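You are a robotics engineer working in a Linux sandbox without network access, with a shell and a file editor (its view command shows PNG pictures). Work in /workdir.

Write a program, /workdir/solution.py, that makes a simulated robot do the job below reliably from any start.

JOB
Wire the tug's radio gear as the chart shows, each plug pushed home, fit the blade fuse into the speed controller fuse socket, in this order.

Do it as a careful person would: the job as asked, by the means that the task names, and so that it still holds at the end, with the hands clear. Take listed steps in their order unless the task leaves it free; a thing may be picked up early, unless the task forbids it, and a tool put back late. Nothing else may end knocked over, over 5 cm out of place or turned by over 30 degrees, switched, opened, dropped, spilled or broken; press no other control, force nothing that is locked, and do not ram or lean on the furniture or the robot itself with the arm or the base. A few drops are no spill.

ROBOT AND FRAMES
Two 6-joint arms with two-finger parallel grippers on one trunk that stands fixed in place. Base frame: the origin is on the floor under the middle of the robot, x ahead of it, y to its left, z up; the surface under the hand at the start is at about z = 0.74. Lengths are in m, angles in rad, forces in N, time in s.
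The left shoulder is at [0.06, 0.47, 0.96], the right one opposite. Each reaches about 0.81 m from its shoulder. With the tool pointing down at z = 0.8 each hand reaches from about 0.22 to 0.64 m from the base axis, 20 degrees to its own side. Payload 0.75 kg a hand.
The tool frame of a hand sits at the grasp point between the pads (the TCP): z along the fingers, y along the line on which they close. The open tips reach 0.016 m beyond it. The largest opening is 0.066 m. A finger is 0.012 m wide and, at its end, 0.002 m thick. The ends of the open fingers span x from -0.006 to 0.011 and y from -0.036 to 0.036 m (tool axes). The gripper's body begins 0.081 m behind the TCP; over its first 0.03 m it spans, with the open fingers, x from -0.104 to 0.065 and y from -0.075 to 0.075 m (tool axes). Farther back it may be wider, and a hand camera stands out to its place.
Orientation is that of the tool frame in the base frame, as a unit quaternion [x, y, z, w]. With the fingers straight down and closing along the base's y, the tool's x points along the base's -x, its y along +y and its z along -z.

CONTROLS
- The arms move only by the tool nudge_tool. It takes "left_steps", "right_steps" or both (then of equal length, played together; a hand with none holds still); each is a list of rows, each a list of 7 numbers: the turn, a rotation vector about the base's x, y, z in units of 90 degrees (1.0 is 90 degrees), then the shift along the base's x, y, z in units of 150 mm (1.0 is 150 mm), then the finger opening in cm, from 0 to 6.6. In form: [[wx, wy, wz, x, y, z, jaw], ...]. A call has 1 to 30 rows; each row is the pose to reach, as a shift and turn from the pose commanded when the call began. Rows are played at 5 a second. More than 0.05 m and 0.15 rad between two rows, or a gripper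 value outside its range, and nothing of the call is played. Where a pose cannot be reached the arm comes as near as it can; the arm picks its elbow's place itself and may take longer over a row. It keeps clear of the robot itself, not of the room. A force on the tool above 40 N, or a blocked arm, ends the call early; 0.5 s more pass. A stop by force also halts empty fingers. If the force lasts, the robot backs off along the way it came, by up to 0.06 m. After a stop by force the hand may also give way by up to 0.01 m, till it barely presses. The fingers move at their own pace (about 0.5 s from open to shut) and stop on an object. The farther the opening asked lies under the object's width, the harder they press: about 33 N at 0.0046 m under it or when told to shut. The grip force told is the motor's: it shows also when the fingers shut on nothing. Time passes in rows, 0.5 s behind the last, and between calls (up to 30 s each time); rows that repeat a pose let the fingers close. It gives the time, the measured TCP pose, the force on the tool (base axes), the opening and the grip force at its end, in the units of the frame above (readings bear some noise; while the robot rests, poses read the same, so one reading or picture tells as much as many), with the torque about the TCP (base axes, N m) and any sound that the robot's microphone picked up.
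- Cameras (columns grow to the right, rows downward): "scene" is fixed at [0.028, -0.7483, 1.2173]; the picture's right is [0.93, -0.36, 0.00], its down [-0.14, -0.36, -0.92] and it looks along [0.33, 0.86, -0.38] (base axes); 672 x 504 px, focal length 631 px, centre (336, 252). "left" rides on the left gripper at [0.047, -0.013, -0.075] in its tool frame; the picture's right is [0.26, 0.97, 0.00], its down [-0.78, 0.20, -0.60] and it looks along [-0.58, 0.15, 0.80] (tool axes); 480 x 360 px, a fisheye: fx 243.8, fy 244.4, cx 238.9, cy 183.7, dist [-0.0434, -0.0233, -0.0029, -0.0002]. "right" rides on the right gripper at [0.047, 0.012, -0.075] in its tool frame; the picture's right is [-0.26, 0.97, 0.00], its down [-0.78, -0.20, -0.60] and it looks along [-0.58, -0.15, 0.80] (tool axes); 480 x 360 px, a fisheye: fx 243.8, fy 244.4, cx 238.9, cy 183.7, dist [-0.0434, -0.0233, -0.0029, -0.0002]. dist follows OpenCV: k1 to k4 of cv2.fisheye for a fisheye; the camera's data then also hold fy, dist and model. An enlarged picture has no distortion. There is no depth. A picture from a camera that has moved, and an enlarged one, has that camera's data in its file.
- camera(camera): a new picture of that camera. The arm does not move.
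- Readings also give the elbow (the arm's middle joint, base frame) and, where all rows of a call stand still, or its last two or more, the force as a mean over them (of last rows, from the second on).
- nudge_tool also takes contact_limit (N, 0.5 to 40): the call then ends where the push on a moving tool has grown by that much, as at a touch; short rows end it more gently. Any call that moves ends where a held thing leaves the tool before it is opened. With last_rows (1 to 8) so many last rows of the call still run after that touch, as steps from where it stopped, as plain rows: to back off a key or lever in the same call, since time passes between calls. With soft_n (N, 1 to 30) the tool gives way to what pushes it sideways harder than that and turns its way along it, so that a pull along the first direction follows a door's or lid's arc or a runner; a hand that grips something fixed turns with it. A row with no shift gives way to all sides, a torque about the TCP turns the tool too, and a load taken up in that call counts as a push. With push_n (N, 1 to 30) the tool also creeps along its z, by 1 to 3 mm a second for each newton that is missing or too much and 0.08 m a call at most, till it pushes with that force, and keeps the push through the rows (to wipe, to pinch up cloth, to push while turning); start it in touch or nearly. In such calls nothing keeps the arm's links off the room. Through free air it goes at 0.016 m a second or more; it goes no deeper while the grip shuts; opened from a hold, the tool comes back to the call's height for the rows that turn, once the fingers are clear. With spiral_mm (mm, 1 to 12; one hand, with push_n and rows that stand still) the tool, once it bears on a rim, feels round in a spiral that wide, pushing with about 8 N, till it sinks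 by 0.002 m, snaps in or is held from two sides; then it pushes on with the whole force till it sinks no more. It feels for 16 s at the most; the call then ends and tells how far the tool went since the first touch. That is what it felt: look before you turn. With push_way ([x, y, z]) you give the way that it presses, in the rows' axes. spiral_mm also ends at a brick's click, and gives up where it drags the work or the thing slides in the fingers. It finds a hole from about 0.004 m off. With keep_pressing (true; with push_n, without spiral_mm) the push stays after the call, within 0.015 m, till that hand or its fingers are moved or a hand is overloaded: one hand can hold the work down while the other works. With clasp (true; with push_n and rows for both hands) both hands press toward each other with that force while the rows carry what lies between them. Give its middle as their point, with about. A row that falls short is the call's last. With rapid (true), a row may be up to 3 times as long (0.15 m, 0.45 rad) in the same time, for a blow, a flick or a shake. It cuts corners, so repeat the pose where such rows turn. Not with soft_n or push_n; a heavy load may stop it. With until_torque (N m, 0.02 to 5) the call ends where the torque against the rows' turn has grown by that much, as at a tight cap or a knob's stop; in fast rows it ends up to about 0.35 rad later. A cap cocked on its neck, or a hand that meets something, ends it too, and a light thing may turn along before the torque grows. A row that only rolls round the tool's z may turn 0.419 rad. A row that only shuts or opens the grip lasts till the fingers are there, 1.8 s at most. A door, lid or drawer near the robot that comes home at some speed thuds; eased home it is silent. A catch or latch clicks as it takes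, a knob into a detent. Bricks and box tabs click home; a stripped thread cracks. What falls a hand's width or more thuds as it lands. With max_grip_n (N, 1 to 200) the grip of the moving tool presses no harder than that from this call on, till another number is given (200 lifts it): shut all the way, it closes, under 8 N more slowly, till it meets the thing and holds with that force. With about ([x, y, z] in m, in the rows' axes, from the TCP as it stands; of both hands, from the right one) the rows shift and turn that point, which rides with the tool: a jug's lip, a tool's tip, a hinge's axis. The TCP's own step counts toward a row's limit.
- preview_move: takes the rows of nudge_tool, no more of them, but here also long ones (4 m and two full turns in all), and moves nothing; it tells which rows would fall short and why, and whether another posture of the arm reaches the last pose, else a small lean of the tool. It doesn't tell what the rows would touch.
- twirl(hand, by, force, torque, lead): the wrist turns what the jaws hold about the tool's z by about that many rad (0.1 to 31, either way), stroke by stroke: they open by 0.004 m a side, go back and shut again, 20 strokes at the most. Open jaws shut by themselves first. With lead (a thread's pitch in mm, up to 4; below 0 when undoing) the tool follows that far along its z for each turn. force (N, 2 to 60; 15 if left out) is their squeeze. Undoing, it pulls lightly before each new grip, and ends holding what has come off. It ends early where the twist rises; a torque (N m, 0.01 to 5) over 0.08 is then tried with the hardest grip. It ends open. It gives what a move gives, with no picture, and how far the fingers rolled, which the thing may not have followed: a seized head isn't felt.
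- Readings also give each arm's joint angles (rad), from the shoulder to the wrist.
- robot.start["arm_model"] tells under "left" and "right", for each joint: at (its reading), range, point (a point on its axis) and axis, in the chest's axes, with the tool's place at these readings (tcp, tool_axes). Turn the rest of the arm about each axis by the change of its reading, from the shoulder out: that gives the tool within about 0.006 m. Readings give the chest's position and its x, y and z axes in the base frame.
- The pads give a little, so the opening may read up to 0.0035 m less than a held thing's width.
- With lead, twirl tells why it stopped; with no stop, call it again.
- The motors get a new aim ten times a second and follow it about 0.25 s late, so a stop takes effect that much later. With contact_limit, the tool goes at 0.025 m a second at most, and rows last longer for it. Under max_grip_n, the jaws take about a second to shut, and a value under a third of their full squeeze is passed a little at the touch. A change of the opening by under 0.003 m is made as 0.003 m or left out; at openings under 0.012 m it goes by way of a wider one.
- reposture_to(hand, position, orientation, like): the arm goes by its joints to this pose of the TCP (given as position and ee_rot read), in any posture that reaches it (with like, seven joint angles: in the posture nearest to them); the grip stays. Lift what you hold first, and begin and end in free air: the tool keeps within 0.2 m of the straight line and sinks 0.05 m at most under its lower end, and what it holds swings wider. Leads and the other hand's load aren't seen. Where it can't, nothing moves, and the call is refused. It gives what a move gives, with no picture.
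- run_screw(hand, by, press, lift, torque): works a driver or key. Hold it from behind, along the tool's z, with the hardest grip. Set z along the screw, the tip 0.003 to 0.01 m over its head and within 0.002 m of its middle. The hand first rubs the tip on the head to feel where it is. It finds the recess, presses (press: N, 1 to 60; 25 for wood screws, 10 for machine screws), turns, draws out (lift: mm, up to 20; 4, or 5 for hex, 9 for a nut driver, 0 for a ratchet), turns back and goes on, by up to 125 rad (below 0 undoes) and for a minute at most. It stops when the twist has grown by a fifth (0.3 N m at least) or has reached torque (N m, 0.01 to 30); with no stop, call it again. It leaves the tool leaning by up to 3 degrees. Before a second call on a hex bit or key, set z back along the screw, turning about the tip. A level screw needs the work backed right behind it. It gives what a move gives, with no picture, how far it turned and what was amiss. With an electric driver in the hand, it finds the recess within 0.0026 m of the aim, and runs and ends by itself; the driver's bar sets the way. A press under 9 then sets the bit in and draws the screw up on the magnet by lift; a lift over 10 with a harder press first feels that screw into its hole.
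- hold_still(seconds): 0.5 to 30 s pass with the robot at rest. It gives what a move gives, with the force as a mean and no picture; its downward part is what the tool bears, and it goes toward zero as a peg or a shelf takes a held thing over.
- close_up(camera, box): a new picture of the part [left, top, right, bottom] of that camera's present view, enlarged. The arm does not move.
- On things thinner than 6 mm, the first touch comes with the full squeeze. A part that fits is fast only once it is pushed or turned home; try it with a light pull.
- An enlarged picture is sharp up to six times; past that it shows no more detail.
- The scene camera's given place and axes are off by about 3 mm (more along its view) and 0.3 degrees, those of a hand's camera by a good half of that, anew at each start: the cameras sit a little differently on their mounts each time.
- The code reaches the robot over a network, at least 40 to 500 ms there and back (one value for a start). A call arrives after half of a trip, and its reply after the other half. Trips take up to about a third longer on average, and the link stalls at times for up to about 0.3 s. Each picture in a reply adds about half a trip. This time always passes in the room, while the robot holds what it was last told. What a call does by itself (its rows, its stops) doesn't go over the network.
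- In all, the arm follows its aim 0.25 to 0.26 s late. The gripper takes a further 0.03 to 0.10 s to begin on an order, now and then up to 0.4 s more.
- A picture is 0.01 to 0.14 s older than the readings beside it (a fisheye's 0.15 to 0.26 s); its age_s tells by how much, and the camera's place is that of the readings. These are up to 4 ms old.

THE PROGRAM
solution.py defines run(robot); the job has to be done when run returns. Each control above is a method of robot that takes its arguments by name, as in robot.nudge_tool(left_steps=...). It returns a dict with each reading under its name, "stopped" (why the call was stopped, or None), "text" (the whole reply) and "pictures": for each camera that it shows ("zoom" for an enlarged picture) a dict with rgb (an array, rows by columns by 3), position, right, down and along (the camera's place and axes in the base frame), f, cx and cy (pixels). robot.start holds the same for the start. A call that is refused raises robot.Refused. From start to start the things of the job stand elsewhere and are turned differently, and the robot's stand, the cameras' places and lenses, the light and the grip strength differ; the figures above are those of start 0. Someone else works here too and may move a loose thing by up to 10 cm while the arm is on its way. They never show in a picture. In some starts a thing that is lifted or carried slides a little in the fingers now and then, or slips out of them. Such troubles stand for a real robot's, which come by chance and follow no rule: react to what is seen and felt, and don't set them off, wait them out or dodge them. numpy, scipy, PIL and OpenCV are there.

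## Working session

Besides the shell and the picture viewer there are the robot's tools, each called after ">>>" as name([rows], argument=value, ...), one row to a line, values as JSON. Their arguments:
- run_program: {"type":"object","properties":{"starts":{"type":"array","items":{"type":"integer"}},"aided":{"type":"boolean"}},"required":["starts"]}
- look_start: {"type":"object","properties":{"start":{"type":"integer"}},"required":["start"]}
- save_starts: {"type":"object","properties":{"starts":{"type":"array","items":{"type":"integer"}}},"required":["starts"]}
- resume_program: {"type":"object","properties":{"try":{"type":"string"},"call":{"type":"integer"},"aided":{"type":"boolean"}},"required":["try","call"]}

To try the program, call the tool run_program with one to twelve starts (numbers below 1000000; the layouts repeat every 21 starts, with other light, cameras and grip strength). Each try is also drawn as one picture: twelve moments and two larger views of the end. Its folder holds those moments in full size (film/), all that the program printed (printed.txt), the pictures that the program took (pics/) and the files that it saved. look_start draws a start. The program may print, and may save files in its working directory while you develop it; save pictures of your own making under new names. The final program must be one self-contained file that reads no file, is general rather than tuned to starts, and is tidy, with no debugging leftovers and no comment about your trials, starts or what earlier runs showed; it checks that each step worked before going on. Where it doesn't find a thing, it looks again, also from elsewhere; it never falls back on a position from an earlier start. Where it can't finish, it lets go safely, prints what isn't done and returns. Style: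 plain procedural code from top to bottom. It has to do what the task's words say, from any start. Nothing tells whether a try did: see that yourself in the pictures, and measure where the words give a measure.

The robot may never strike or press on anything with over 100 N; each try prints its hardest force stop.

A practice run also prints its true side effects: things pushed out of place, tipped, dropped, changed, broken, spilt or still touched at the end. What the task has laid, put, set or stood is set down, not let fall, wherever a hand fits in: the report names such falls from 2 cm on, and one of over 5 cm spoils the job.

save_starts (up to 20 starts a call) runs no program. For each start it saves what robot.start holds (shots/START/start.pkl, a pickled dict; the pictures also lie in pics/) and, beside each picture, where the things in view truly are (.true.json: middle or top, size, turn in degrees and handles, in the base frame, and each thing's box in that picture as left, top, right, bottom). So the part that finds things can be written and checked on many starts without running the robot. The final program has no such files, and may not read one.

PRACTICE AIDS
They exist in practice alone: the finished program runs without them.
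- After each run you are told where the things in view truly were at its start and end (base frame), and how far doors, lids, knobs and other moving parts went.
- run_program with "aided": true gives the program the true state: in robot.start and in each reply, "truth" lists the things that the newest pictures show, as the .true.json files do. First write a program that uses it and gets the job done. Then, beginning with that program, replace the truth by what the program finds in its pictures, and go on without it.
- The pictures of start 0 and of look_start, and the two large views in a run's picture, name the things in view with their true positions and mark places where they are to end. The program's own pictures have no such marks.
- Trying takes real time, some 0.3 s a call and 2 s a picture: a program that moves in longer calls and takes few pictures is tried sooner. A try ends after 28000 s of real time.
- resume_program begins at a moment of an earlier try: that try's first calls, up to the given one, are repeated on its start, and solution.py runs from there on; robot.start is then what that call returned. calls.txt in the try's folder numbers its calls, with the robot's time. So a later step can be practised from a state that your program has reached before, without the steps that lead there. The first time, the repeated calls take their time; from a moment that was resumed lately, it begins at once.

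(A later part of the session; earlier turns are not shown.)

```bash
cd /workdir; cat src/a_base.py src/b_board.py src/b_outline.py src/b_parts.py
```

```text
import itertools

import cv2
import numpy as np
from PIL import Image, ImageDraw, ImageFont
from scipy.optimize import least_squares
from scipy.spatial.transform import Rotation

MM = 0.001
DEG = np.pi / 180
HANDS = ("left", "right")
X, Y, Z = np.eye(3)


# ---------------------------------------------------------------- geometry

def unit(v):
    v = np.asarray(v, float)
    return v / np.linalg.norm(v, axis=-1, keepdims=True)


def turn(vector):
    return Rotation.from_rotvec(np.array(vector, float)).as_matrix()


def turn_vector(matrix):
    return Rotation.from_matrix(matrix[:3, :3]).as_rotvec()


def pose(rotation=np.eye(3), position=(0, 0, 0)):
    result = np.eye(4)
    result[:3, :3], result[:3, 3] = rotation, position
    return result


def inverse(frame):
    return pose(frame[:3, :3].T, -frame[:3, :3].T @ frame[:3, 3])


def place(frame, points):
    return np.asarray(points, float) @ frame[:3, :3].T + frame[:3, 3]


def shifted(frame, shift):
    return pose(frame[:3, :3], frame[:3, 3] + shift)


def raised(frame, height):
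    return shifted(frame, max(height - frame[2, 3], 0) * Z)


def varied(frame, change):
    """The frame turned about its own origin by change[:3] and shifted by change[3:]."""
    return pose(turn(change[:3]) @ frame[:3, :3], frame[:3, 3] + change[3:6])


def wrap(angle):
    return (angle + np.pi) % (2 * np.pi) - np.pi


# ---------------------------------------------------------------- cameras

def camera_pose(view):
    axes = np.array([view["right"], view["down"], view["along"]], float).T
    return pose(Rotation.from_matrix(axes).as_matrix(), view["position"])


def fisheye_radius(view, angle):
    return angle * np.polyval(list(view["dist"])[::-1] + [1], angle ** 2)


def pixels(view, points):
    """Where points given in the camera's frame show in the picture."""
    x, y, z = np.moveaxis(np.asarray(points, float), -1, 0)
    if view.get("model") == "fisheye":
        radius = np.hypot(x, y) + 1e-12
        scale = fisheye_radius(view, np.minimum(np.arctan2(radius, z), 1.35)) / radius
    else:
        scale = 1 / np.maximum(z, 1e-4)
    return np.stack([view["f"] * scale * x + view["cx"],
                     view.get("fy", view["f"]) * scale * y + view["cy"]], -1)


def rays(view, spots):
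    """Unit sight lines, in the camera's frame, through pixels."""
    spots = np.asarray(spots, float)
    x = (spots[..., 0] - view["cx"]) / view["f"]
    y = (spots[..., 1] - view["cy"]) / view.get("fy", view["f"])
    if view.get("model") != "fisheye":
        return unit(np.stack([x, y, np.ones_like(x)], -1))
    radius = np.hypot(x, y) + 1e-12
    angles = np.linspace(0, 1.35, 400)
    angle = np.interp(radius, fisheye_radius(view, angles), angles)
    return np.stack([np.sin(angle) * x / radius, np.sin(angle) * y / radius, np.cos(angle)], -1)


def in_picture(view, spots, margin=2):
    height, width = view["rgb"].shape[:2]
    inside = ((spots[..., 0] >= margin) & (spots[..., 0] < width - margin)
              & (spots[..., 1] >= margin) & (spots[..., 1] < height - margin))
    if view.get("model") == "fisheye":
        inside &= np.hypot(spots[..., 0] - view["cx"], spots[..., 1] - view["cy"]) < 0.95 * view["f"]
    return inside


def sample(image, spots):
    spots = np.asarray(spots, np.float32)
    return cv2.remap(image, spots[..., 0], spots[..., 1], cv2.INTER_LINEAR, borderMode=cv2.BORDER_REPLICATE)


def meet_plane(origin, directions, point, normal):
    return origin + directions * (np.dot(point - origin, normal) / (directions @ normal))[..., None]


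def peak_offset(before, top, after):
    bend = before - 2 * top + after
    return np.where(bend < -1e-9, np.clip(0.5 * (before - after) / np.minimum(bend, -1e-9), -0.5, 0.5), 0)


# ---------------------------------------------------------------- the gear
# Board frame: the origin is on the table under the middle of the units' front
# faces, x points into the faces, y to the left, z up.

SOCKET_Z, TOP_Z = 0.042, 0.070
SOCKETS = {"motor IN": 0.245, "battery OUT": 0.180, "BATT": 0.113, "MOTOR": 0.068, "SIGNAL": 0.023,
           "CH1": -0.058, "CH2": -0.103, "CH3": -0.148, "servo IN": -0.235}
CHART = {"red": ("battery OUT", "BATT"), "yellow": ("motor IN", "MOTOR"),
         "blue": ("SIGNAL", "CH2"), "green": ("CH1", "servo IN"), "orange": ("fuse",)}
FUSE_SOCKET = np.array([0.040, 0.035, TOP_Z])
# The board, the five units, the heat sink and the aerial, each as two opposite corners.
BLOCKS = np.array([[[-5, -270, 0], [85, 270, 14]], [[0, 220, 0], [50, 270, 70]], [[0, 152, 0], [75, 208, 70]],
                   [[0, 0, 0], [60, 135, 70]], [[0, -170, 0], [50, -35, 70]], [[0, -260, 0], [45, -210, 70]],
                   [[22, 75, 0], [60, 125, 79]], [[34, -161, 0], [42, -153, 121]]]) * MM

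# Lettering in mm: text, y of its middle, width, height.
FRONT_WORDS = [("IN", 245, 13.6, 10.9), ("OUT", 179.7, 32, 10.8), ("BATT", 111.9, 38.3, 10.7),
               ("MOTOR", 68.4, 37.6, 7.6), ("SIGNAL", 23, 38.2, 7.5), ("CH1", -57, 27, 11),
               ("CH2", -103, 29.1, 10.9), ("CH3", -147.9, 29.2, 10.9), ("IN", -235, 13.6, 10.9)]
TOP_WORDS = [("MOTOR", 245.5, 38.1, 7.6), ("7.2 V", 180.1, 32.9, 10), ("SPEED", 106.8, 36.4, 7.7),
             ("CONTROLLER", 49, 73.9, 7.7), ("RECEIVER", -103.2, 69.1, 10), ("SERVO", -234.9, 39.4, 8.3)]
FINE = 0.125


def canvas(width, height):
    """Coordinates in mm, to the right and downward, of a finely drawn patch."""
    axes = [(np.arange(n) - (n - 1) / 2) * FINE for n in (8 * int(round(s / FINE / 8)) for s in (width, height))]
    return np.meshgrid(*axes)


def lettering(text, u, v, width, height):
    sheet = Image.new("L", (1000, 200))
    ImageDraw.Draw(sheet).text((20, 20), text, fill=255, font=ImageFont.load_default(size=100), stroke_width=3)
    ink = np.pad(np.asarray(sheet.crop(sheet.getbbox()), np.float32) / 255, 1)
    rows, columns = ink.shape
    return sample(ink, np.stack([u / width * (columns - 2) + (columns - 1) / 2,
                                 v / height * (rows - 2) + (rows - 1) / 2], -1))


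def board_marks():
    """The white marks on the gear: name, middle, the way down in the patch, the patch."""
    marks = []
    for name, y in SOCKETS.items():
        radius = np.hypot(*canvas(19, 19))
        marks.append((name, (0, y, SOCKET_Z), -Z, (radius < 7.2) & (radius > (3.5 if y > 0.05 else 2.5))))
    for words, x, z, down in ((FRONT_WORDS, 0, 0.060, -Z), (TOP_WORDS, 0.009, TOP_Z, -X)):
        for text, y, width, height in words:
            patch = lettering(text, *canvas(width + 2, height + 4), width, height)
            marks.append(("word " + text, (x, y * MM, z), down, patch))
    u, v = canvas(45, 27)
    v = v - 1
    label = (abs(u) < 20.1) & (v < 9.4) & ~((abs(abs(u) - 8) < 4.7) & (abs(v) < 1.25))
    marks.append(("fuse label", FUSE_SOCKET + MM * X, -X, label * (1 - lettering("FUSE", u, v + 11.5, 23, 6))))
    return [(name, np.array(middle), down, patch.astype(np.float32)) for name, middle, down, patch in marks]


MARKS = board_marks()


def match_mark(view, white, camera, mark, reach, step):
    """The best matches of a mark within reach of its expected place: (score, sight line)."""
    _, middle, down, patch = mark
    to_camera = inverse(camera)
    sight = middle - camera[:3, 3]
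    facing = np.dot(unit(sight), np.cross(-Y, down))
    if facing < 0.2 or not in_picture(view, pixels(view, place(to_camera, middle)), 0):
        return []
    pixel = np.linalg.norm(sight) / view["f"] / step
    patch = cv2.resize(patch, None, fx=FINE * MM / step, fy=FINE * MM / step, interpolation=cv2.INTER_AREA)
    patch = cv2.GaussianBlur(patch, (0, 0), sigmaX=max(0.5, 0.6 * pixel), sigmaY=max(0.5, 0.6 * pixel / facing))
    extra = np.ceil(np.array([reach / max(facing, 0.5), reach]) / step).astype(int) + 1
    v, u = [(np.arange(n) - (n - 1) / 2) * step for n in patch.shape + 2 * extra]
    grid = middle + u[None, :, None] * -Y + v[:, None, None] * down
    seen = sample(white, pixels(view, place(to_camera, grid)))
    scores = cv2.matchTemplate(seen, patch, cv2.TM_CCOEFF_NORMED)
    tops = (scores == cv2.dilate(scores, np.ones((5, 5)))) & (scores > 0.62)
    found = []
    for row, column in np.argwhere(tops[1:-1, 1:-1]) + 1:
        dv = row - extra[0] + peak_offset(*scores[row - 1:row + 2, column])
        du = column - extra[1] + peak_offset(*scores[row, column - 1:column + 2])
        found.append((scores[row, column], unit(place(to_camera, middle + step * (du * -Y + dv * down)))))
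    return sorted(found, key=lambda match: -match[0])[:3]


def whiteness(view, camera, step):
    blur = 0.4 * step * view["f"] / max(np.hypot(camera[0, 3], camera[2, 3] - SOCKET_Z), 0.05)
    return cv2.GaussianBlur(view["rgb"].min(2).astype(np.float32), (0, 0), max(blur, 0.3))


def fit_camera(prior, doubt, points, sights, errors, start=None):
    """The camera pose that sees the points along the sight lines, held near a prior pose."""
    def misfit(change):
        seen = unit(place(inverse(varied(prior, change)), points))
        return np.r_[((seen - sights) / errors[:, None]).ravel(), 0.5 * change / np.repeat(doubt, 3)]

    first = np.zeros(6) if start is None else np.r_[turn_vector(start @ inverse(prior)), start[:3, 3] - prior[:3, 3]]
    fit = least_squares(misfit, first, loss="soft_l1", x_scale=np.repeat([0.01, 0.002], 3))
    return varied(prior, fit.x), np.linalg.norm(fit.fun[:-6].reshape(-1, 3), axis=1)


def search_board(view, prior, doubt):
    """A rough camera pose in the board frame, from the marks that agree with each other."""
    white = whiteness(view, prior, MM)
    index, scores, sights = [], [], []
    for i, mark in enumerate(MARKS):
        reach = min(0.06, 2 * (doubt[0] * np.linalg.norm(mark[1] - prior[:3, 3]) + doubt[1]))
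        for score, sight in match_mark(view, white, prior, mark, reach, MM):
            index.append(i), scores.append(score), sights.append(sight)
    if len(set(index)) < 3:
        return None
    index, scores, sights = np.array(index), np.array(scores), np.array(sights)
    points = np.array([MARKS[i][1] for i in index])
    ranges = np.linalg.norm(points - prior[:3, 3], axis=1)
    expected = unit(place(inverse(prior), points))
    best, chosen = 0, []
    for a, b in itertools.combinations(np.argsort(-scores)[:25], 2):
        if index[a] == index[b]:
            continue
        swing = Rotation.align_vectors(sights[[a, b]], expected[[a, b]])[0]
        misses = np.linalg.norm(swing.apply(expected) - sights, axis=1) * ranges
        votes = (scores - 0.5) * np.exp(-(misses / 0.005) ** 2)
        agreeing = [max(np.flatnonzero(index == i), key=votes.__getitem__) for i in set(index[misses < 0.007])]
        if votes[agreeing].sum() > best:
            best, chosen = votes[agreeing].sum(), agreeing
    if len(chosen) < 3:
        return None
    return fit_camera(prior, doubt, points[chosen], sights[chosen], MM / ranges[chosen])[0]


def refine_board(view, prior, doubt, start, reach=0.005):
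    """The camera pose in the board frame, and the number of marks that fit it."""
    camera = start
    white = whiteness(view, start, 0.5 * MM)
    for radius in (reach, 0.002):
        found = [(mark, match) for mark in MARKS for match in match_mark(view, white, camera, mark, radius, 0.5 * MM)[:1]
                 if match[0] > 0.72]
        if not found:
            return start, 0
        points = np.array([mark[1] for mark, _ in found])
        sights = np.array([match[1] for _, match in found])
        errors = np.array([(0.15 / view["f"] + 0.1 * MM / np.linalg.norm(mark[1] - camera[:3, 3]))
                           * (1 + 12 * max(0, 0.9 - match[0])) for mark, match in found])
        camera, misses = fit_camera(prior, doubt, points, sights, errors, camera)
    return camera, np.count_nonzero(misses < 4)


# ---------------------------------------------------------------- colours and outlines

# Hue and its spread in degrees, and the least saturation.
HUES = {"red": (1, 9, 0.25), "orange": (29, 7, 0.48), "yellow": (51, 6, 0.3), "green": (127, 8, 0.2),
        "blue": (221, 10, 0.22)}


def ramp(value, low, high):
    return np.clip((value - low) / (high - low), 0, 1)


def feature(view, kind):
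    """An image that is about 1 higher inside a part of this kind than around it."""
    if kind not in view:
        image = view["image"]
        top, bottom = image.max(2), image.min(2)
        if kind == "dark":
            view[kind] = -2 * np.log(top + 10)
        elif kind == "white":
            view[kind] = 2 * np.log(bottom + 10)
        else:
            hue, spread, pale = HUES[kind]
            off = abs((cv2.cvtColor(image, cv2.COLOR_RGB2HSV)[..., 0] - hue + 180) % 360 - 180)
            view[kind] = ramp((top - bottom) / (top + 8), pale, pale + 0.18) * ramp(off, 1.7 * spread, spread)
    return view[kind]


def line_marks(kind, first, last, outward, count):
    """Outline marks of a straight edge: kind, point, direction along it, a direction out of the part."""
    first, last = np.array(first, float), np.array(last, float)
    return [(kind, first + share * (last - first), unit(last - first), outward)
            for share in (np.arange(count) + 0.5) / count]


def stack_marks(marks):
    return [np.array(column) for column in zip(*marks)]


def project_marks(view, frames, marks):
    """Pixels of outline marks, and their outward normals, for one pose in the camera's frame or many."""
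    _, points, along, outward = marks
    spots, ahead, out = [pixels(view, p @ np.swapaxes(frames[..., :3, :3], -1, -2) + frames[..., None, :3, 3])
                         for p in (points, points + 1e-4 * along, points + 1e-4 * outward)]
    normals = unit((ahead - spots)[..., ::-1] * [1, -1] + 1e-12)
    return spots, normals * np.sign(((out - spots) * normals).sum(-1, keepdims=True))


def shown(view, spots):
    """1 for the pixels that are in the picture and not masked, else 0."""
    return sample(view["open"], spots.reshape(-1, spots.shape[-2], 2)).reshape(spots.shape[:-1]) * in_picture(view, spots)


def contrast(view, kinds, spots, normals, width):
    """How much the picture looks like the part just inside each spot, and unlike it just outside."""
    result = np.zeros(spots.shape[:-1])
    for kind in set(kinds):
        mine, image = kinds == kind, feature(view, kind)
        step = width * normals[:, mine]
        result[:, mine] = sample(image, spots[:, mine] - step) - sample(image, spots[:, mine] + step)
    return np.clip(result, -0.3, 1) * shown(view, spots)


def edges_near(view, kinds, spots, normals, reach):
    """The offset of the best edge along each normal, in pixels, and a weight for it."""
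    steps = np.arange(-reach - 2, reach + 3.0)
    strip = spots + steps[:, None, None] * normals
    colours = sample(view["image"], strip)
    slope = np.linalg.norm(colours[2:] - colours[:-2], axis=2) / np.sqrt(20 + colours[1:-1].max(2))
    fits = contrast(view, kinds, strip[2:-2], np.broadcast_to(normals, strip[2:-2].shape), 3.5)
    tops = (slope[1:-1] >= slope[:-2]) & (slope[1:-1] >= slope[2:])
    strength = tops * np.minimum(slope[1:-1], 2.5) / 2.5 * np.maximum(fits, 0)
    best = np.argmax((strength + 0.01 * slope[1:-1] * (strength > 0)) * np.exp(-(steps[2:-2, None] / reach) ** 2), 0)
    each = np.arange(len(spots))
    offsets = steps[best + 2] + peak_offset(slope[best, each], slope[best + 1, each], slope[best + 2, each])
    return offsets, strength[best, each]


def changed(frame, changes):
    """The frame turned by changes[:3] and shifted by changes[3:], both in its own axes."""
    changes = np.asarray(changes, float)
    steps = np.zeros(changes.shape[:-1] + (4, 4))
    steps[..., :3, :3], steps[..., :3, 3], steps[..., 3, 3] = turn(changes[..., :3]), changes[..., 3:], 1
    return frame @ steps


def fit_outline(view, outline, prior, doubt, search=None):
    """The pose of a part whose outline best fits the picture, and the share of the outline that was seen.

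    The doubt of the prior pose and the search, a (span, count) for some of the six freedoms, are in the part's axes.
    """
    prior, doubt = inverse(view["pose"]) @ prior, np.array(doubt, float)
    scale = view["f"] / np.linalg.norm(prior[:3, 3])
    change = np.zeros(6)
    if search:
        spans = [np.linspace(-search[k][0], search[k][0], search[k][1]) if k in search else [0] for k in range(6)]
        tried = np.array(list(itertools.product(*spans)))
        marks = [column[::2] for column in stack_marks(outline(inverse(prior)[:3, 3]))]
        spots, normals = project_marks(view, changed(prior, tried), marks)
        scores = sum(contrast(view, marks[0], spots, normals, width * scale).mean(1) for width in (0.8 * MM, 1.8 * MM))
        change = tried[np.argmax(scores)]
    for reach in (2.0, 1.5, 1.0, 0.7, 0.5, 0.5):
        reach = int(max(3, reach * MM * scale))
        marks = stack_marks(outline(inverse(changed(prior, change))[:3, 3]))
        spots, normals = project_marks(view, changed(prior, change + 1e-5 * np.eye(7, 6, -1)), marks)
        slopes = ((spots[1:] - spots[0]) * normals[0]).sum(2).T / 1e-5
        offsets, strength = edges_near(view, marks[0], spots[0], normals[0], reach)
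        step, noise = np.zeros(6), 0.5 + 0.35 * MM * scale
        for softness in (3, 2, 1, 1):
            weights = strength / (1 + ((offsets - slopes @ step) / (softness * 0.2 * reach)) ** 2) / noise ** 2
            step = np.linalg.solve(slopes.T @ (weights[:, None] * slopes) + np.diag(doubt ** -2),
                                   slopes.T @ (weights * offsets) - change / doubt ** 2)
        change = change + step
    seen = (strength > 0.15) & (abs(offsets - slopes @ step) < 1 + 0.2 * MM * scale)
    return view["pose"] @ changed(prior, change), seen.sum() / max(shown(view, spots[0]).sum(), 0.5 * len(seen))


# ---------------------------------------------------------------- the parts
# The frame of a plug or of the fuse is in the middle of its body, with x toward
# the pin or the blades.

LEADS = {"red": {"radius": 0.0075, "pin": 0.010, "length": 0.22},
         "yellow": {"radius": 0.0075, "pin": 0.010, "length": 0.32},
         "blue": {"radius": 0.0065, "pin": 0.014, "length": 0.25},
         "green": {"radius": 0.0065, "pin": 0.014, "length": 0.31}}
HALF_BODY, SLEEVE, CABLE = 0.014, 0.010, 0.0018
FUSE, BLADES = np.array([0.0105, 0.0145, 0.0045]), 0.012
FINGERTIP = np.array([0.0081, 0, 0.0165])


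def arc_marks(kind, x, radius, angles, outward):
    """Outline marks on a circle about the x axis; outward is a share along the axis and one away from it."""
    rims = [np.array([0, np.cos(angle), np.sin(angle)]) for angle in angles]
    return [(kind, x * X + radius * rim, np.cross(X, rim), outward[0] * X + outward[1] * rim) for rim in rims]


def plug_outline(colour, eye):
    radius, off_axis, chamfer = 0.993 * LEADS[colour]["radius"], np.hypot(eye[1], eye[2]), 0.0006
    facing, side = np.arctan2(eye[2], eye[1]), np.arccos(min(radius / off_axis, 1))
    marks = []
    for angle in (facing - side, facing + side):
        rim = np.array([0, np.cos(angle), np.sin(angle)])
        marks += line_marks(colour, radius * rim - 0.013 * X, radius * rim + 0.013 * X, rim, 14)
        marks += line_marks("dark", 0.00355 * rim - 0.017 * X, 0.00277 * rim - 0.024 * X, rim, 6)
    near = facing + side * np.linspace(-0.8, 0.8, 16)
    far = facing + np.pi + np.outer([-1, 1], np.linspace(0.75, 1.3, 5)).ravel()
    for end in (-1, 1):
        endwise = abs(eye[0] - end * HALF_BODY) > 0.7 * off_axis
        circle = end * (HALF_BODY - chamfer * endwise), radius - chamfer * (not endwise)
        if end * eye[0] < HALF_BODY:
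            marks += arc_marks(colour, *circle, near, (end, 0))
        else:
            marks += arc_marks(colour, *circle, far, (0, 1))
    if eye[0] < -2 * HALF_BODY:
        marks += arc_marks(colour, -HALF_BODY, 0.00388, near[1::2], (0, -1))
        marks += arc_marks(colour, -HALF_BODY - SLEEVE, CABLE, near[3:-3:2], (1, 0))
    return marks


def fit_ring(view, socket, reach):
    """How far the printed ring of a socket shows from its place, and the share of its edges that was seen."""
    middle = np.array([0, SOCKETS[socket], SOCKET_Z])
    hole = 0.00325 if SOCKETS[socket] > 0.05 else 0.00225
    radii = np.array([hole, hole + 0.00075, 0.0069, 0.0075])
    rims = np.array([[0, np.cos(angle), np.sin(angle)] for angle in np.linspace(0, 2 * np.pi, 36, endpoint=False)])
    white = view["image"].min(2)
    shift = np.zeros(3)
    for across, count, depth, width in ((reach, 25, 0, 0.9), (1.0, 9, 3, 0.3), (0.4, 9, 4, 0.13), (0.12, 9, 1.2, 0.12)):
        spans = [np.linspace(-across, across, count)] * 2 + [np.linspace(-depth, depth, 9 if depth else 1)]
        tried = shift + MM * np.array(list(itertools.product(*spans))) @ [Y, Z, unit(middle - view["pose"][:3, 3])]
        circles = (radii + np.outer([1, -1], [1, 1, -1, -1]) * width * MM)[..., None, None] * rims
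        spots = pixels(view, place(inverse(view["pose"]), middle + tried[:, None] + circles.reshape(-1, 3)))
        light, dark = np.moveaxis(sample(white, spots).reshape(len(tried), 2, -1), 1, 0)
        steps = (light - dark) / (light + dark + 20)
        best = np.argmax((np.sign(steps) * np.sqrt(np.minimum(abs(steps), 0.3))).mean(1))
        shift = tried[best]
    return shift, np.mean(steps[best] > 0.03)


def label_outline(eye):
    """The white label with the two slots for the fuse."""
    marks = line_marks("white", [-0.0095, -0.02, 0], [-0.0095, 0.02, 0], -X, 16)
    for side in (-1, 1):
        marks += line_marks("white", [-0.0095, side * 0.02, 0], [0.01, side * 0.02, 0], side * Y, 6)
        for way in (-1, 1):
            middle = side * 0.008 * Y
            edge, end = middle + way * 0.00125 * X, middle + way * 0.0047 * Y
            marks += line_marks("dark", edge - 0.004 * Y, edge + 0.004 * Y, way * X, 6)
            marks += line_marks("dark", end - 0.001 * X, end + 0.001 * X, way * Y, 4)
    return marks


def fuse_outline(eye):
    """The edges between those faces of the fuse's body that show and those that do not."""
    marks = []
    for along, a, b in ((0, 1, 2), (1, 0, 2), (2, 0, 1)):
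        for sign_a, sign_b in itertools.product((-1, 1), repeat=2):
            if (sign_a * eye[a] > FUSE[a]) != (sign_b * eye[b] > FUSE[b]):
                outward = sign_a * np.eye(3)[a] + sign_b * np.eye(3)[b]
                middle, half = outward * (FUSE - 0.0002), np.eye(3)[along] * (FUSE - 0.001)
                marks += line_marks("orange", middle - half, middle + half, outward, int(FUSE[along] / 0.0007))
    return marks


def outline_of(kind):
    return fuse_outline if kind == "orange" else lambda eye: plug_outline(kind, eye)


def half_sizes(kind):
    if kind in LEADS:
        return np.array([HALF_BODY, LEADS[kind]["radius"], LEADS[kind]["radius"]])
    return FUSE if kind == "orange" else np.array([0.006, CABLE, CABLE])


def finger_outline(opening):
    marks = []
    for side in (-1, 1):
        rear = FINGERTIP + side * (opening / 2 - 0.0001) * Y
        outer, front = rear + side * 0.0021 * Y, rear + [-0.0096, -side * 0.0001, -0.0002]
        for corner, rise, outward in ((outer, [0.2, side * 0.442, -1], side * Y), (front, [-0.365, side * 0.103, -1], -X)):
            marks += line_marks("dark", corner + 0.001 * np.array(rise), corner + 0.016 * np.array(rise), outward, 14)
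        marks += line_marks("dark", 0.9 * rear + 0.1 * front, 0.1 * rear + 0.9 * front, Z, 10)
    return marks


def finger_corners(opening, heights):
    """Corners of the two fingers' sections at heights above the tips, in the tool frame."""
    return np.array([[[x, side * y, FINGERTIP[2] - h] for h in heights
                      for x in (FINGERTIP[0] + 0.2 * h, -0.0015 - 0.365 * h)
                      for y in (opening / 2, opening / 2 + 0.0021 + 0.442 * h)] for side in (-1, 1)])


def box_corners(box):
    return np.array(list(itertools.product(*np.transpose(box))))


def seated_block(colour, socket):
    radius = LEADS[colour]["radius"]
    return np.array([[-2 * HALF_BODY - SLEEVE, -radius, -radius], [0, radius, radius]]) + [0, SOCKETS[socket], SOCKET_Z]
```

```bash
cd /workdir; cat src/c_arm.py src/d_sight.py
```

```text
# ---------------------------------------------------------------- the arms
# Each joint rests within a dead band of its aim. Rows lead the joints by half
# of that band, and a move ends with the aim back in the band's middle.

TOOL_ON_WRIST = np.array([[0, 0, 1], [0, 1, 0], [-1, 0, 0]], float)
DEAD_BAND = np.array([3.0, 19.5, 10.5, 2.5, 5.5, 3.5]) * 0.001
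STIFFNESS = np.array([150, 150, 150, 200, 200, 100])
JOINTS = [0, 1, 3, 4, 5, 6]
OPEN = 0.066


def make_arm(robot, hand):
    start = robot.start
    model = start["arm_model"][hand]
    shoulder, elbow, wrist = np.array(model["point"])[[1, 3, 5]]
    arm = {"robot": robot, "hand": hand, "side": -1 if hand == "left" else 1,
           "shoulder": shoulder + start["chest position"], "limits": np.array(model["range"])[JOINTS],
           "lengths": np.linalg.norm([elbow - shoulder, wrist - elbow, model["tcp"] - wrist], axis=1),
           "bend": np.arctan2(np.hypot(*(elbow - shoulder)[:2]), (elbow - shoulder)[2]) - model["at"][1],
           "lead": np.zeros(6), "band": DEAD_BAND, "jaw": OPEN, "frame": np.eye(4), "twist": np.eye(4),
           "lens": start["pictures"][hand], "gains": np.ones(3, np.float32), "offset": np.zeros(3)}
    take_readings(arm, start)
    arm["mount"] = inverse(arm["tool"]) @ camera_pose(arm["lens"])
    return arm


def true_tool(arm, read=None):
    """The tool's pose in the board frame, for a pose as the motors read it."""
    return arm["frame"] @ (arm["tool"] if read is None else read) @ arm["twist"]


def read_tool(arm, tool):
    return inverse(arm["frame"]) @ tool @ inverse(arm["twist"])


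def take_readings(arm, reply):
    hand = arm["hand"]
    arm["tool"] = pose(Rotation.from_quat(reply[hand + "_ee_rot"]).as_matrix(), reply[hand + "_position"])
    arm["opening"] = reply[hand + "_opening"]
    read = np.array(reply[hand + "_joint angles"])[JOINTS]
    solved = joints_for(arm, arm["tool"], margin=-0.1)
    arm["joints"] = solved if solved is not None and abs(solved - read).max() < 0.01 else read


def tool_for(arm, joints):
    side, (upper, fore, hand) = arm["side"], arm["lengths"]
    base = turn(Z * side * joints[0])
    forearm = base @ turn(Y * (joints[1] + joints[2] - np.pi / 2))
    tool = forearm @ turn(X * side * joints[3]) @ turn(Y * joints[4]) @ turn(X * side * joints[5]) @ TOOL_ON_WRIST
    return pose(tool, arm["shoulder"] + base @ turn(Y * (joints[1] + arm["bend"])) @ Z * upper
                + forearm[:, 0] * fore + tool[:, 2] * hand)


def joints_for(arm, tool, margin=0.06):
    """The elbow-up joint angles for a tool pose, or None if it is out of reach."""
    side, (upper, fore, hand) = arm["side"], arm["lengths"]
    wrist = tool[:3, 3] - hand * tool[:3, 2] - arm["shoulder"]
    span = np.linalg.norm(wrist)
    if not 0.1 < span < upper + fore - 1e-4:
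        return None
    bearing = np.arctan2(wrist[1], wrist[0])
    slope = np.arccos(wrist[2] / span) - np.arccos((span ** 2 + upper ** 2 - fore ** 2) / (2 * span * upper))
    fold = np.arccos((span ** 2 - upper ** 2 - fore ** 2) / (2 * upper * fore))
    rest = (turn(Z * bearing) @ turn(Y * (slope + fold - np.pi / 2))).T @ tool[:3, :3] @ TOOL_ON_WRIST.T
    joints = np.array([side * bearing, slope - arm["bend"], fold + arm["bend"],
                       side * np.arctan2(rest[1, 0], -rest[2, 0]), np.arccos(np.clip(rest[0, 0], -1, 1)),
                       side * np.arctan2(rest[0, 1], rest[0, 2])])
    if (joints < arm["limits"][:, 0] + margin).any() or (joints > arm["limits"][:, 1] - margin).any():
        return None
    return joints


def line_to(arm, goal, step, first):
    """Joint angles along a straight line of the TCP to the goal, or None if a part is out of reach."""
    last = joints_for(arm, goal, margin=0.01)
    if last is None:
        return None
    here = tool_for(arm, first)
    count = int(np.ceil(max(np.linalg.norm(goal[:3, 3] - here[:3, 3]) / step, abs(last - first).max() / (4.5 * step), 1)))
    swing = turn_vector(goal @ inverse(here))
    small = np.linalg.norm(swing) < 0.5 and abs(last - first).max() < 1.5
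    path = []
    for share in np.arange(1, count + 1) / count:
        blend = first + share * (last - first)
        rotation = turn(share * swing) @ here[:3, :3] if small else tool_for(arm, blend)[:3, :3]
        joints = joints_for(arm, pose(rotation, here[:3, 3] + share * (goal[:3, 3] - here[:3, 3])), margin=0)
        path.append(joints if joints is not None and abs(joints - blend).max() < 1 else blend)
    return path


def play(arm, aims):
    """Send joint aims as rows of poses, in as many calls as they need."""
    origin = tool_for(arm, arm["joints"] + arm["lead"])
    poses, last = [], origin
    for aim in aims:
        goal = tool_for(arm, aim)
        change = np.r_[turn_vector(goal @ inverse(last)), goal[:3, 3] - last[:3, 3]]
        count = int(max(np.linalg.norm(change[:3]) / 0.145, np.linalg.norm(change[3:]) / 0.048)) + 1
        poses += [varied(last, change * (k + 1) / count) for k in range(count)]
        last = goal
    for part in np.array_split(np.array(poses), (len(poses) + 19) // 20):
        rows = [[*(turn_vector(p @ inverse(origin)) / (np.pi / 2)), *((p[:3, 3] - origin[:3, 3]) / 0.15),
                 100 * arm["jaw"]] for p in part]
        reply = arm["robot"].nudge_tool(**{arm["hand"] + "_steps": np.array(rows).tolist()})
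        origin = part[-1]
        if reply["stopped"]:
            break
    take_readings(arm, reply)
    arm["lead"] = np.zeros(6) if reply["stopped"] else aims[-1] - arm["joints"]
    return reply


def follow(arm, path, touching=False):
    """Move along a path of joint angles and come to rest at its end.

    In free air, the miss of a long move is taken for a change of the sag, that of a short one for the dead band's.
    """
    aims, way, last = [], np.zeros(6), arm["joints"]
    short = abs(path[-1] - last).max() < 0.09
    for joints in path:
        way = np.where(abs(joints - last) > 0.0006, np.sign(joints - last), way)
        aims += [step + way * arm["band"] for step in ([joints] if aims else [last, joints])]
        last = joints
    reply = play(arm, aims + [aims[-1]] * 3 + [last])
    note("     land", short, np.round(-arm["lead"] * 1000, 1), np.round((arm["tool"] - tool_for(arm, last))[:3, 3] * 1000, 1), np.round(arm["band"] * 1000, 1), way.astype(int), arm["hand"], touching)
    if short and not touching:
        arm["band"] = np.clip(arm["band"] + 0.2 * way * arm["lead"], 0.5 * DEAD_BAND, 1.5 * DEAD_BAND)
        arm["lead"] = arm["lead"] * (1 - 0.2 * abs(way))
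    elif not touching:
        arm["lead"] = np.zeros(6)
    return not reply["stopped"]


def move_through(arm, goals, step=0.03, touching=False):
    """Move the tool in straight lines through poses of the board frame; False if it was stopped."""
    path = [arm["joints"]]
    for goal in goals:
        line = line_to(arm, read_tool(arm, goal), step, path[-1])
        if line is None:
            raise RuntimeError("a pose is out of the " + arm["hand"] + " arm's reach")
        path += line
    return follow(arm, path[1:], touching)


def settle_at(arm, goal, within=0.7 * MM, step=0.015):
    for _ in range(5):
        if np.linalg.norm(goal[:3, 3] - true_tool(arm)[:3, 3]) < within:
            break
        if not move_through(arm, [goal], step):
            return False
    return True


def set_jaw(arm, opening):
    arm["jaw"] = opening
    play(arm, [arm["joints"] + arm["lead"]] * 3)


def hand_axes(heading, pitch=0.0, roll=0.0):
    """Tool axes with the hand camera looking along a heading, the fingers pitched toward it."""
    return turn(Z * heading) @ turn(X * roll) @ turn(-Y * pitch) @ np.diag([-1.0, 1.0, -1.0])


# ---------------------------------------------------------------- looking

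TABLE = 0.74
TABLE_GRID = np.stack(np.meshgrid(np.arange(-0.36, 0.12, MM), np.arange(-0.46, 0.46, MM), [0], indexing="ij"), -1)[:, :, 0]


def photograph(arm, target, size):
    """An enlarged picture from a hand's camera, reaching about size around a point of the board frame."""
    aim = place(inverse(true_tool(arm) @ arm["mount"]), target)
    half = np.clip(arm["lens"]["f"] * np.arctan(size / np.linalg.norm(aim)), 28, 170)
    height, width = arm["lens"]["rgb"].shape[:2]
    middle = np.clip(pixels(arm["lens"], aim), half, [width - half, height - half])
    box = [int(edge) for edge in (*(middle - half), *(middle + half))]
    view = dict(arm["robot"].close_up(camera=arm["hand"], box=box)["pictures"]["zoom"])
    creep = view["position"] - place(arm["tool"], arm["mount"][:3, 3])
    read = shifted(arm["tool"], creep)
    view["mount"] = pose(position=-arm["offset"]) @ inverse(read) @ camera_pose(view)
    view["pose"], view["opening"] = true_tool(arm, read) @ view["mount"], arm["opening"]
    view["image"] = cv2.GaussianBlur(view["rgb"] * arm["gains"], (0, 0), 0.8)
    view["open"] = np.ones(view["rgb"].shape[:2], np.float32)
    return view


def calibrate_hand(arm):
    """Balance the camera's colours on the grey table, and find where the fingertips are before it."""
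    view = photograph(arm, place(true_tool(arm), FINGERTIP), 0.055)
    colours = view["rgb"].reshape(-1, 3).astype(np.float32)
    top, bottom = colours.max(1), colours.min(1)
    grey = colours[(top > 90) & (top < 250) & (bottom > 0.7 * top)]
    balance = np.median(grey / grey.mean(1, keepdims=True), 0)
    arm["gains"] = 1 / balance
    tool = view["pose"] @ inverse(view["mount"])
    fingers, seen = fit_outline(view, lambda eye: finger_outline(view["opening"]), tool,
                                [1e-4] * 3 + [0.004] * 3, {k: (0.006, 9) for k in (3, 4, 5)})
    if seen > 0.6:
        arm["offset"] = arm["offset"] + place(inverse(tool), fingers[:3, 3])
    return seen > 0.6


def sight_board(view, doubt, prior=None):
    """The camera's pose in the board frame as the marks on the gear tell it, or None."""
    prior = view["pose"] if prior is None else prior
    rough = search_board(view, prior, doubt)
    if rough is None:
        return None
    camera, marks = refine_board(view, prior, doubt, rough)
    return camera if marks >= 5 else None


def calibrate_arm(arm, view, camera):
    """Make the arm's readings agree with the camera pose found for its picture."""
    believed, tool = view["pose"] @ inverse(view["mount"]), camera @ inverse(view["mount"])
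    arm["twist"] = arm["twist"] @ pose(believed[:3, :3].T @ tool[:3, :3])
    arm["frame"] = shifted(arm["frame"], tool[:3, 3] - believed[:3, 3])
    view["pose"] = camera


def find_gear(arm):
    """Find the red speed controller, and from it the board frame. Until then the arm works in the base frame."""
    grid = np.stack(np.meshgrid(np.arange(0.3, 0.75, 0.004), np.arange(-0.5, 0.5, 0.004), [TABLE + 0.055]), -1)[:, :, 0]
    view = photograph(arm, place(true_tool(arm), [-0.07, 0, 0.3]), 0.25)
    spots = pixels(view, place(inverse(view["pose"]), grid))
    red = (sample(feature(view, "red"), spots) > 0.5) & in_picture(view, spots)
    red = cv2.morphologyEx(cv2.morphologyEx(red.astype(np.uint8), cv2.MORPH_CLOSE, disc(3)), cv2.MORPH_OPEN, disc(7))
    count, labels = cv2.connectedComponents(red)
    for blob in sorted((labels == k for k in range(1, count)), key=np.sum, reverse=True):
        origin = grid[blob].mean(0) - [0.012, 0.0675, 0.055]
        camera = sight_board(view, (3 * DEG, 0.012), shifted(view["pose"], -origin))
        if camera is not None:
            calibrate_arm(arm, view, camera)
            return True
    return False


def disc(size):
    return cv2.getStructuringElement(cv2.MORPH_ELLIPSE, (size, size))


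def obstacles(seated):
    return np.array([*BLOCKS, *(seated_block(kind, socket) for socket, kind in seated.items() if kind in LEADS)])


def mask_view(view, blocks=()):
    """Note where a picture is not covered by the fingers or by some blocks."""
    fingers = place(inverse(view["mount"]), finger_corners(view["opening"], [-0.001, 0.07]))
    boxes = [place(inverse(view["pose"]), box_corners(block + [[-0.002], [0.002]])) for block in blocks]
    hidden = np.zeros(view["rgb"].shape[:2], np.uint8)
    for corners in [*fingers, *boxes]:
        if corners[:, 2].max() > 0.02:
            spots = pixels(view, np.maximum(corners, [-1, -1, 0.01]))
            cv2.fillConvexPoly(hidden, cv2.convexHull(spots.astype(np.int32)), 1)
    view["open"] = 1 - cv2.dilate(hidden, disc(7)).astype(np.float32)
    return view


def look_up(view, image, points):
    """What an image of a view shows at points of the board frame, and 0 where they are hidden."""
    spots = pixels(view, place(inverse(view["pose"]), points))
    flat = spots.reshape(-1, spots.shape[-2], 2)
    return sample(image * view["open"], flat).reshape(spots.shape[:-1]) * in_picture(view, spots)


def blackness(view):
    if "black" not in view:
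        top = view["image"].max(2)
        table = np.percentile(top[view["open"] > 0.5], 60)
        view["black"] = ramp(top / np.float32(table), 0.5, 0.36).astype(np.float32)
    return view["black"]


def blobs(view, colour, height, width):
    """The points of the patches of a colour that are at least a width across, on a level above the table."""
    maps = {name: look_up(view, feature(view, name), TABLE_GRID + height * Z) > 0.5 for name in {colour, *LEADS}}
    own = maps.pop(colour).astype(np.uint8)
    own |= cv2.morphologyEx(own, cv2.MORPH_CLOSE, disc(11)) & cv2.dilate(np.any(list(maps.values()), 0).astype(np.uint8), disc(3))
    own = cv2.morphologyEx(cv2.morphologyEx(own, cv2.MORPH_CLOSE, disc(3)), cv2.MORPH_OPEN, disc(int(width / MM) | 1))
    count, labels = cv2.connectedComponents(own)
    return [TABLE_GRID[labels == k] + height * Z for k in range(1, count)]


def lying(points):
    """A level frame in the middle of the points, with x along their length."""
    along = np.linalg.eigh(np.cov(points[:, :2].T))[1][:, 1]
    return pose(turn(Z * np.arctan2(along[1], along[0])), points.mean(0))


def find_plugs(view, colour):
    """The plugs of a colour that lie on the table: (pose, share of the outline seen)."""
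    def cable_side(plug):
        sleeve = place(plug, np.outer(np.linspace(-0.017, -0.022, 6), X))
        cable = place(plug, [[[x, y, 0] for y in np.linspace(-0.005, 0.005, 11)] for x in np.linspace(-0.026, -0.033, 8)])
        return look_up(view, blackness(view), sleeve).mean() + look_up(view, feature(view, colour), cable).max(1).mean()

    found = []
    for points in blobs(view, colour, LEADS[colour]["radius"], 0.008):
        if 150 < len(points) < 1000:
            plug = max((lying(points) @ pose(turn(Z * way)) for way in (0, np.pi)), key=cable_side)
            plug, seen = fit_outline(view, lambda eye: plug_outline(colour, eye), plug,
                                     [1e-4, 0.06, 0.3, 0.01, 0.01, 0.003], {2: (0.3, 7), 3: (0.004, 5), 4: (0.002, 3)})
            if seen > 0.45 and cable_side(plug) > 0.5:
                found.append((plug, seen))
    return found


def blade_contrast(view, fuse):
    """How much the places of the fuse's blades stand out, in shades of grey, from what is around them."""
    across = np.array([-0.0135, -0.0105, -0.0055, -0.0025, 0.0025, 0.0055, 0.0105, 0.0135])
    sides = [[[x, y, 0] for x in FUSE[0] + np.linspace(0.004, 0.011, 8)] for y in across]
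    ends = [[[FUSE[0] + BLADES + dx, side * y, 0] for y in np.linspace(0.005, 0.011, 8)]
            for side in (-1, 1) for dx in (-0.0015, 0.0015)]
    points = place(fuse, sides + ends)
    grey = np.log(look_up(view, view["image"].mean(2), points) + 10)
    plain = np.prod([1 - look_up(view, feature(view, name), points) for name in HUES], 0) * (grey > 3)
    return (np.minimum(abs(grey[::2] - grey[1::2]), 0.2) * plain[::2] * plain[1::2]).mean()


def find_fuses(view):
    found = []
    for points in blobs(view, "orange", FUSE[2], 0.01):
        if 350 < len(points) < 1100:
            middle, _, angle = cv2.minAreaRect((points[:, :2] / MM).astype(np.float32))
            fits = [fit_outline(view, fuse_outline, pose(turn(Z * (angle * DEG + way)), [*np.multiply(middle, MM), FUSE[2]]),
                                [0.06, 0.06, 0.3, 0.01, 0.01, 0.003], {2: (0.2, 5)}) for way in (0, np.pi / 2)]
            fuse, seen = max(fits, key=lambda fit: fit[1])
            if seen > 0.5:
                found.append((max((fuse, fuse @ pose(turn(Z * np.pi))), key=lambda way: blade_contrast(view, way)), seen))
    return found


def find_parts(view, kind):
    return find_fuses(view) if kind == "orange" else find_plugs(view, kind)


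def colour_maps(view, kinds):
    return {kind: (look_up(view, feature(view, kind), TABLE_GRID + 0.003 * Z) > 0.5).astype(np.uint8) for kind in kinds}


def find_stretches(view, colour):
    """Level frames on those stretches of a lead's cable that are straight and away from its plugs."""
    own = colour_maps(view, [colour])[colour]
    points = TABLE_GRID[own > cv2.dilate(cv2.morphologyEx(own, cv2.MORPH_OPEN, disc(9)), disc(31))] + CABLE * Z
    runs = [points[np.linalg.norm(points - spot, axis=1) < 0.012] for spot in points[::20]]
    return [lying(run) for run in runs if len(run) > 40 and abs(place(inverse(lying(run)), run)[:, 1]).max() < 0.005]


def crossed(part):
    """Whether the cable of another lead shows across a part."""
    view, half = part["view"], half_sizes(part["kind"])
    back = place(part["pose"], np.outer(np.arange(-half[0] - 0.006, half[0], 0.5 * MM), X))
    others = [colour for colour in LEADS if colour != part["kind"]] if part["kind"] in LEADS else ["blue", "green"]
    return max(look_up(view, feature(view, colour), back).sum() for colour in others) > 3


def meeting_places(view, kinds):
    """Where things of different colours touch or cross."""
    near = sum(cv2.dilate(cv2.morphologyEx(own, cv2.MORPH_OPEN, disc(2)), disc(9)) for own in colour_maps(view, kinds).values())
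    count, labels = cv2.connectedComponents(cv2.dilate((near > 1).astype(np.uint8), disc(15)))
    return [TABLE_GRID[labels == k].mean(0) for k in range(1, count)]


def covered_leads(view, kinds):
    """The leads that are cut in two, in a close view, by something lying across them."""
    maps = colour_maps(view, kinds)
    sleeves = (look_up(view, blackness(view), TABLE_GRID + 0.003 * Z) > 0.5).astype(np.uint8)
    covered = set()
    for colour in set(kinds) & set(LEADS):
        others = cv2.dilate(sum(maps[kind] for kind in kinds if kind != colour), disc(7)) > 0
        own = cv2.morphologyEx(maps[colour], cv2.MORPH_OPEN, disc(2))
        labels = cv2.connectedComponents(own | cv2.dilate(cv2.morphologyEx(sleeves, cv2.MORPH_OPEN, disc(4)), disc(4)))[1]
        if len(set(labels[others & (own > 0)])) > 1:
            covered.add(colour)
    return covered


def free_room(views):
    """For each point of the table's grid, how far it is from anything that is not seen to be bare table."""
    bare = np.zeros(TABLE_GRID.shape[:2], bool)
    for view in views:
        shade = np.log(view["image"].mean(2) + 10)
        edges = np.hypot(*np.gradient(shade)) > 0.035
        busy = edges | (blackness(view) > 0.5) | (np.max([feature(view, kind) for kind in HUES], 0) > 0.5)
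        bare |= look_up(view, 1 - busy.astype(np.float32), TABLE_GRID) > 0.5
    return cv2.distanceTransform(cv2.morphologyEx(bare.astype(np.uint8), cv2.MORPH_CLOSE, disc(2)), cv2.DIST_L2, 3) * MM


def take_stock(views, kinds):
    """The loose parts in the views, each with the view that shows it best."""
    parts = []
    found = [{"kind": kind, "pose": part, "seen": seen, "view": view}
             for view in views for kind in kinds for part, seen in find_parts(view, kind)]
    for part in sorted(found, key=lambda part: np.linalg.norm((part["pose"] - part["view"]["pose"])[:3, 3]) - 0.3 * part["seen"]):
        twins = [other for other in parts if other["kind"] == part["kind"]]
        if all(np.linalg.norm((part["pose"] - other["pose"])[:2, 3]) > 0.02 for other in twins):
            parts.append(part)
    return parts
```

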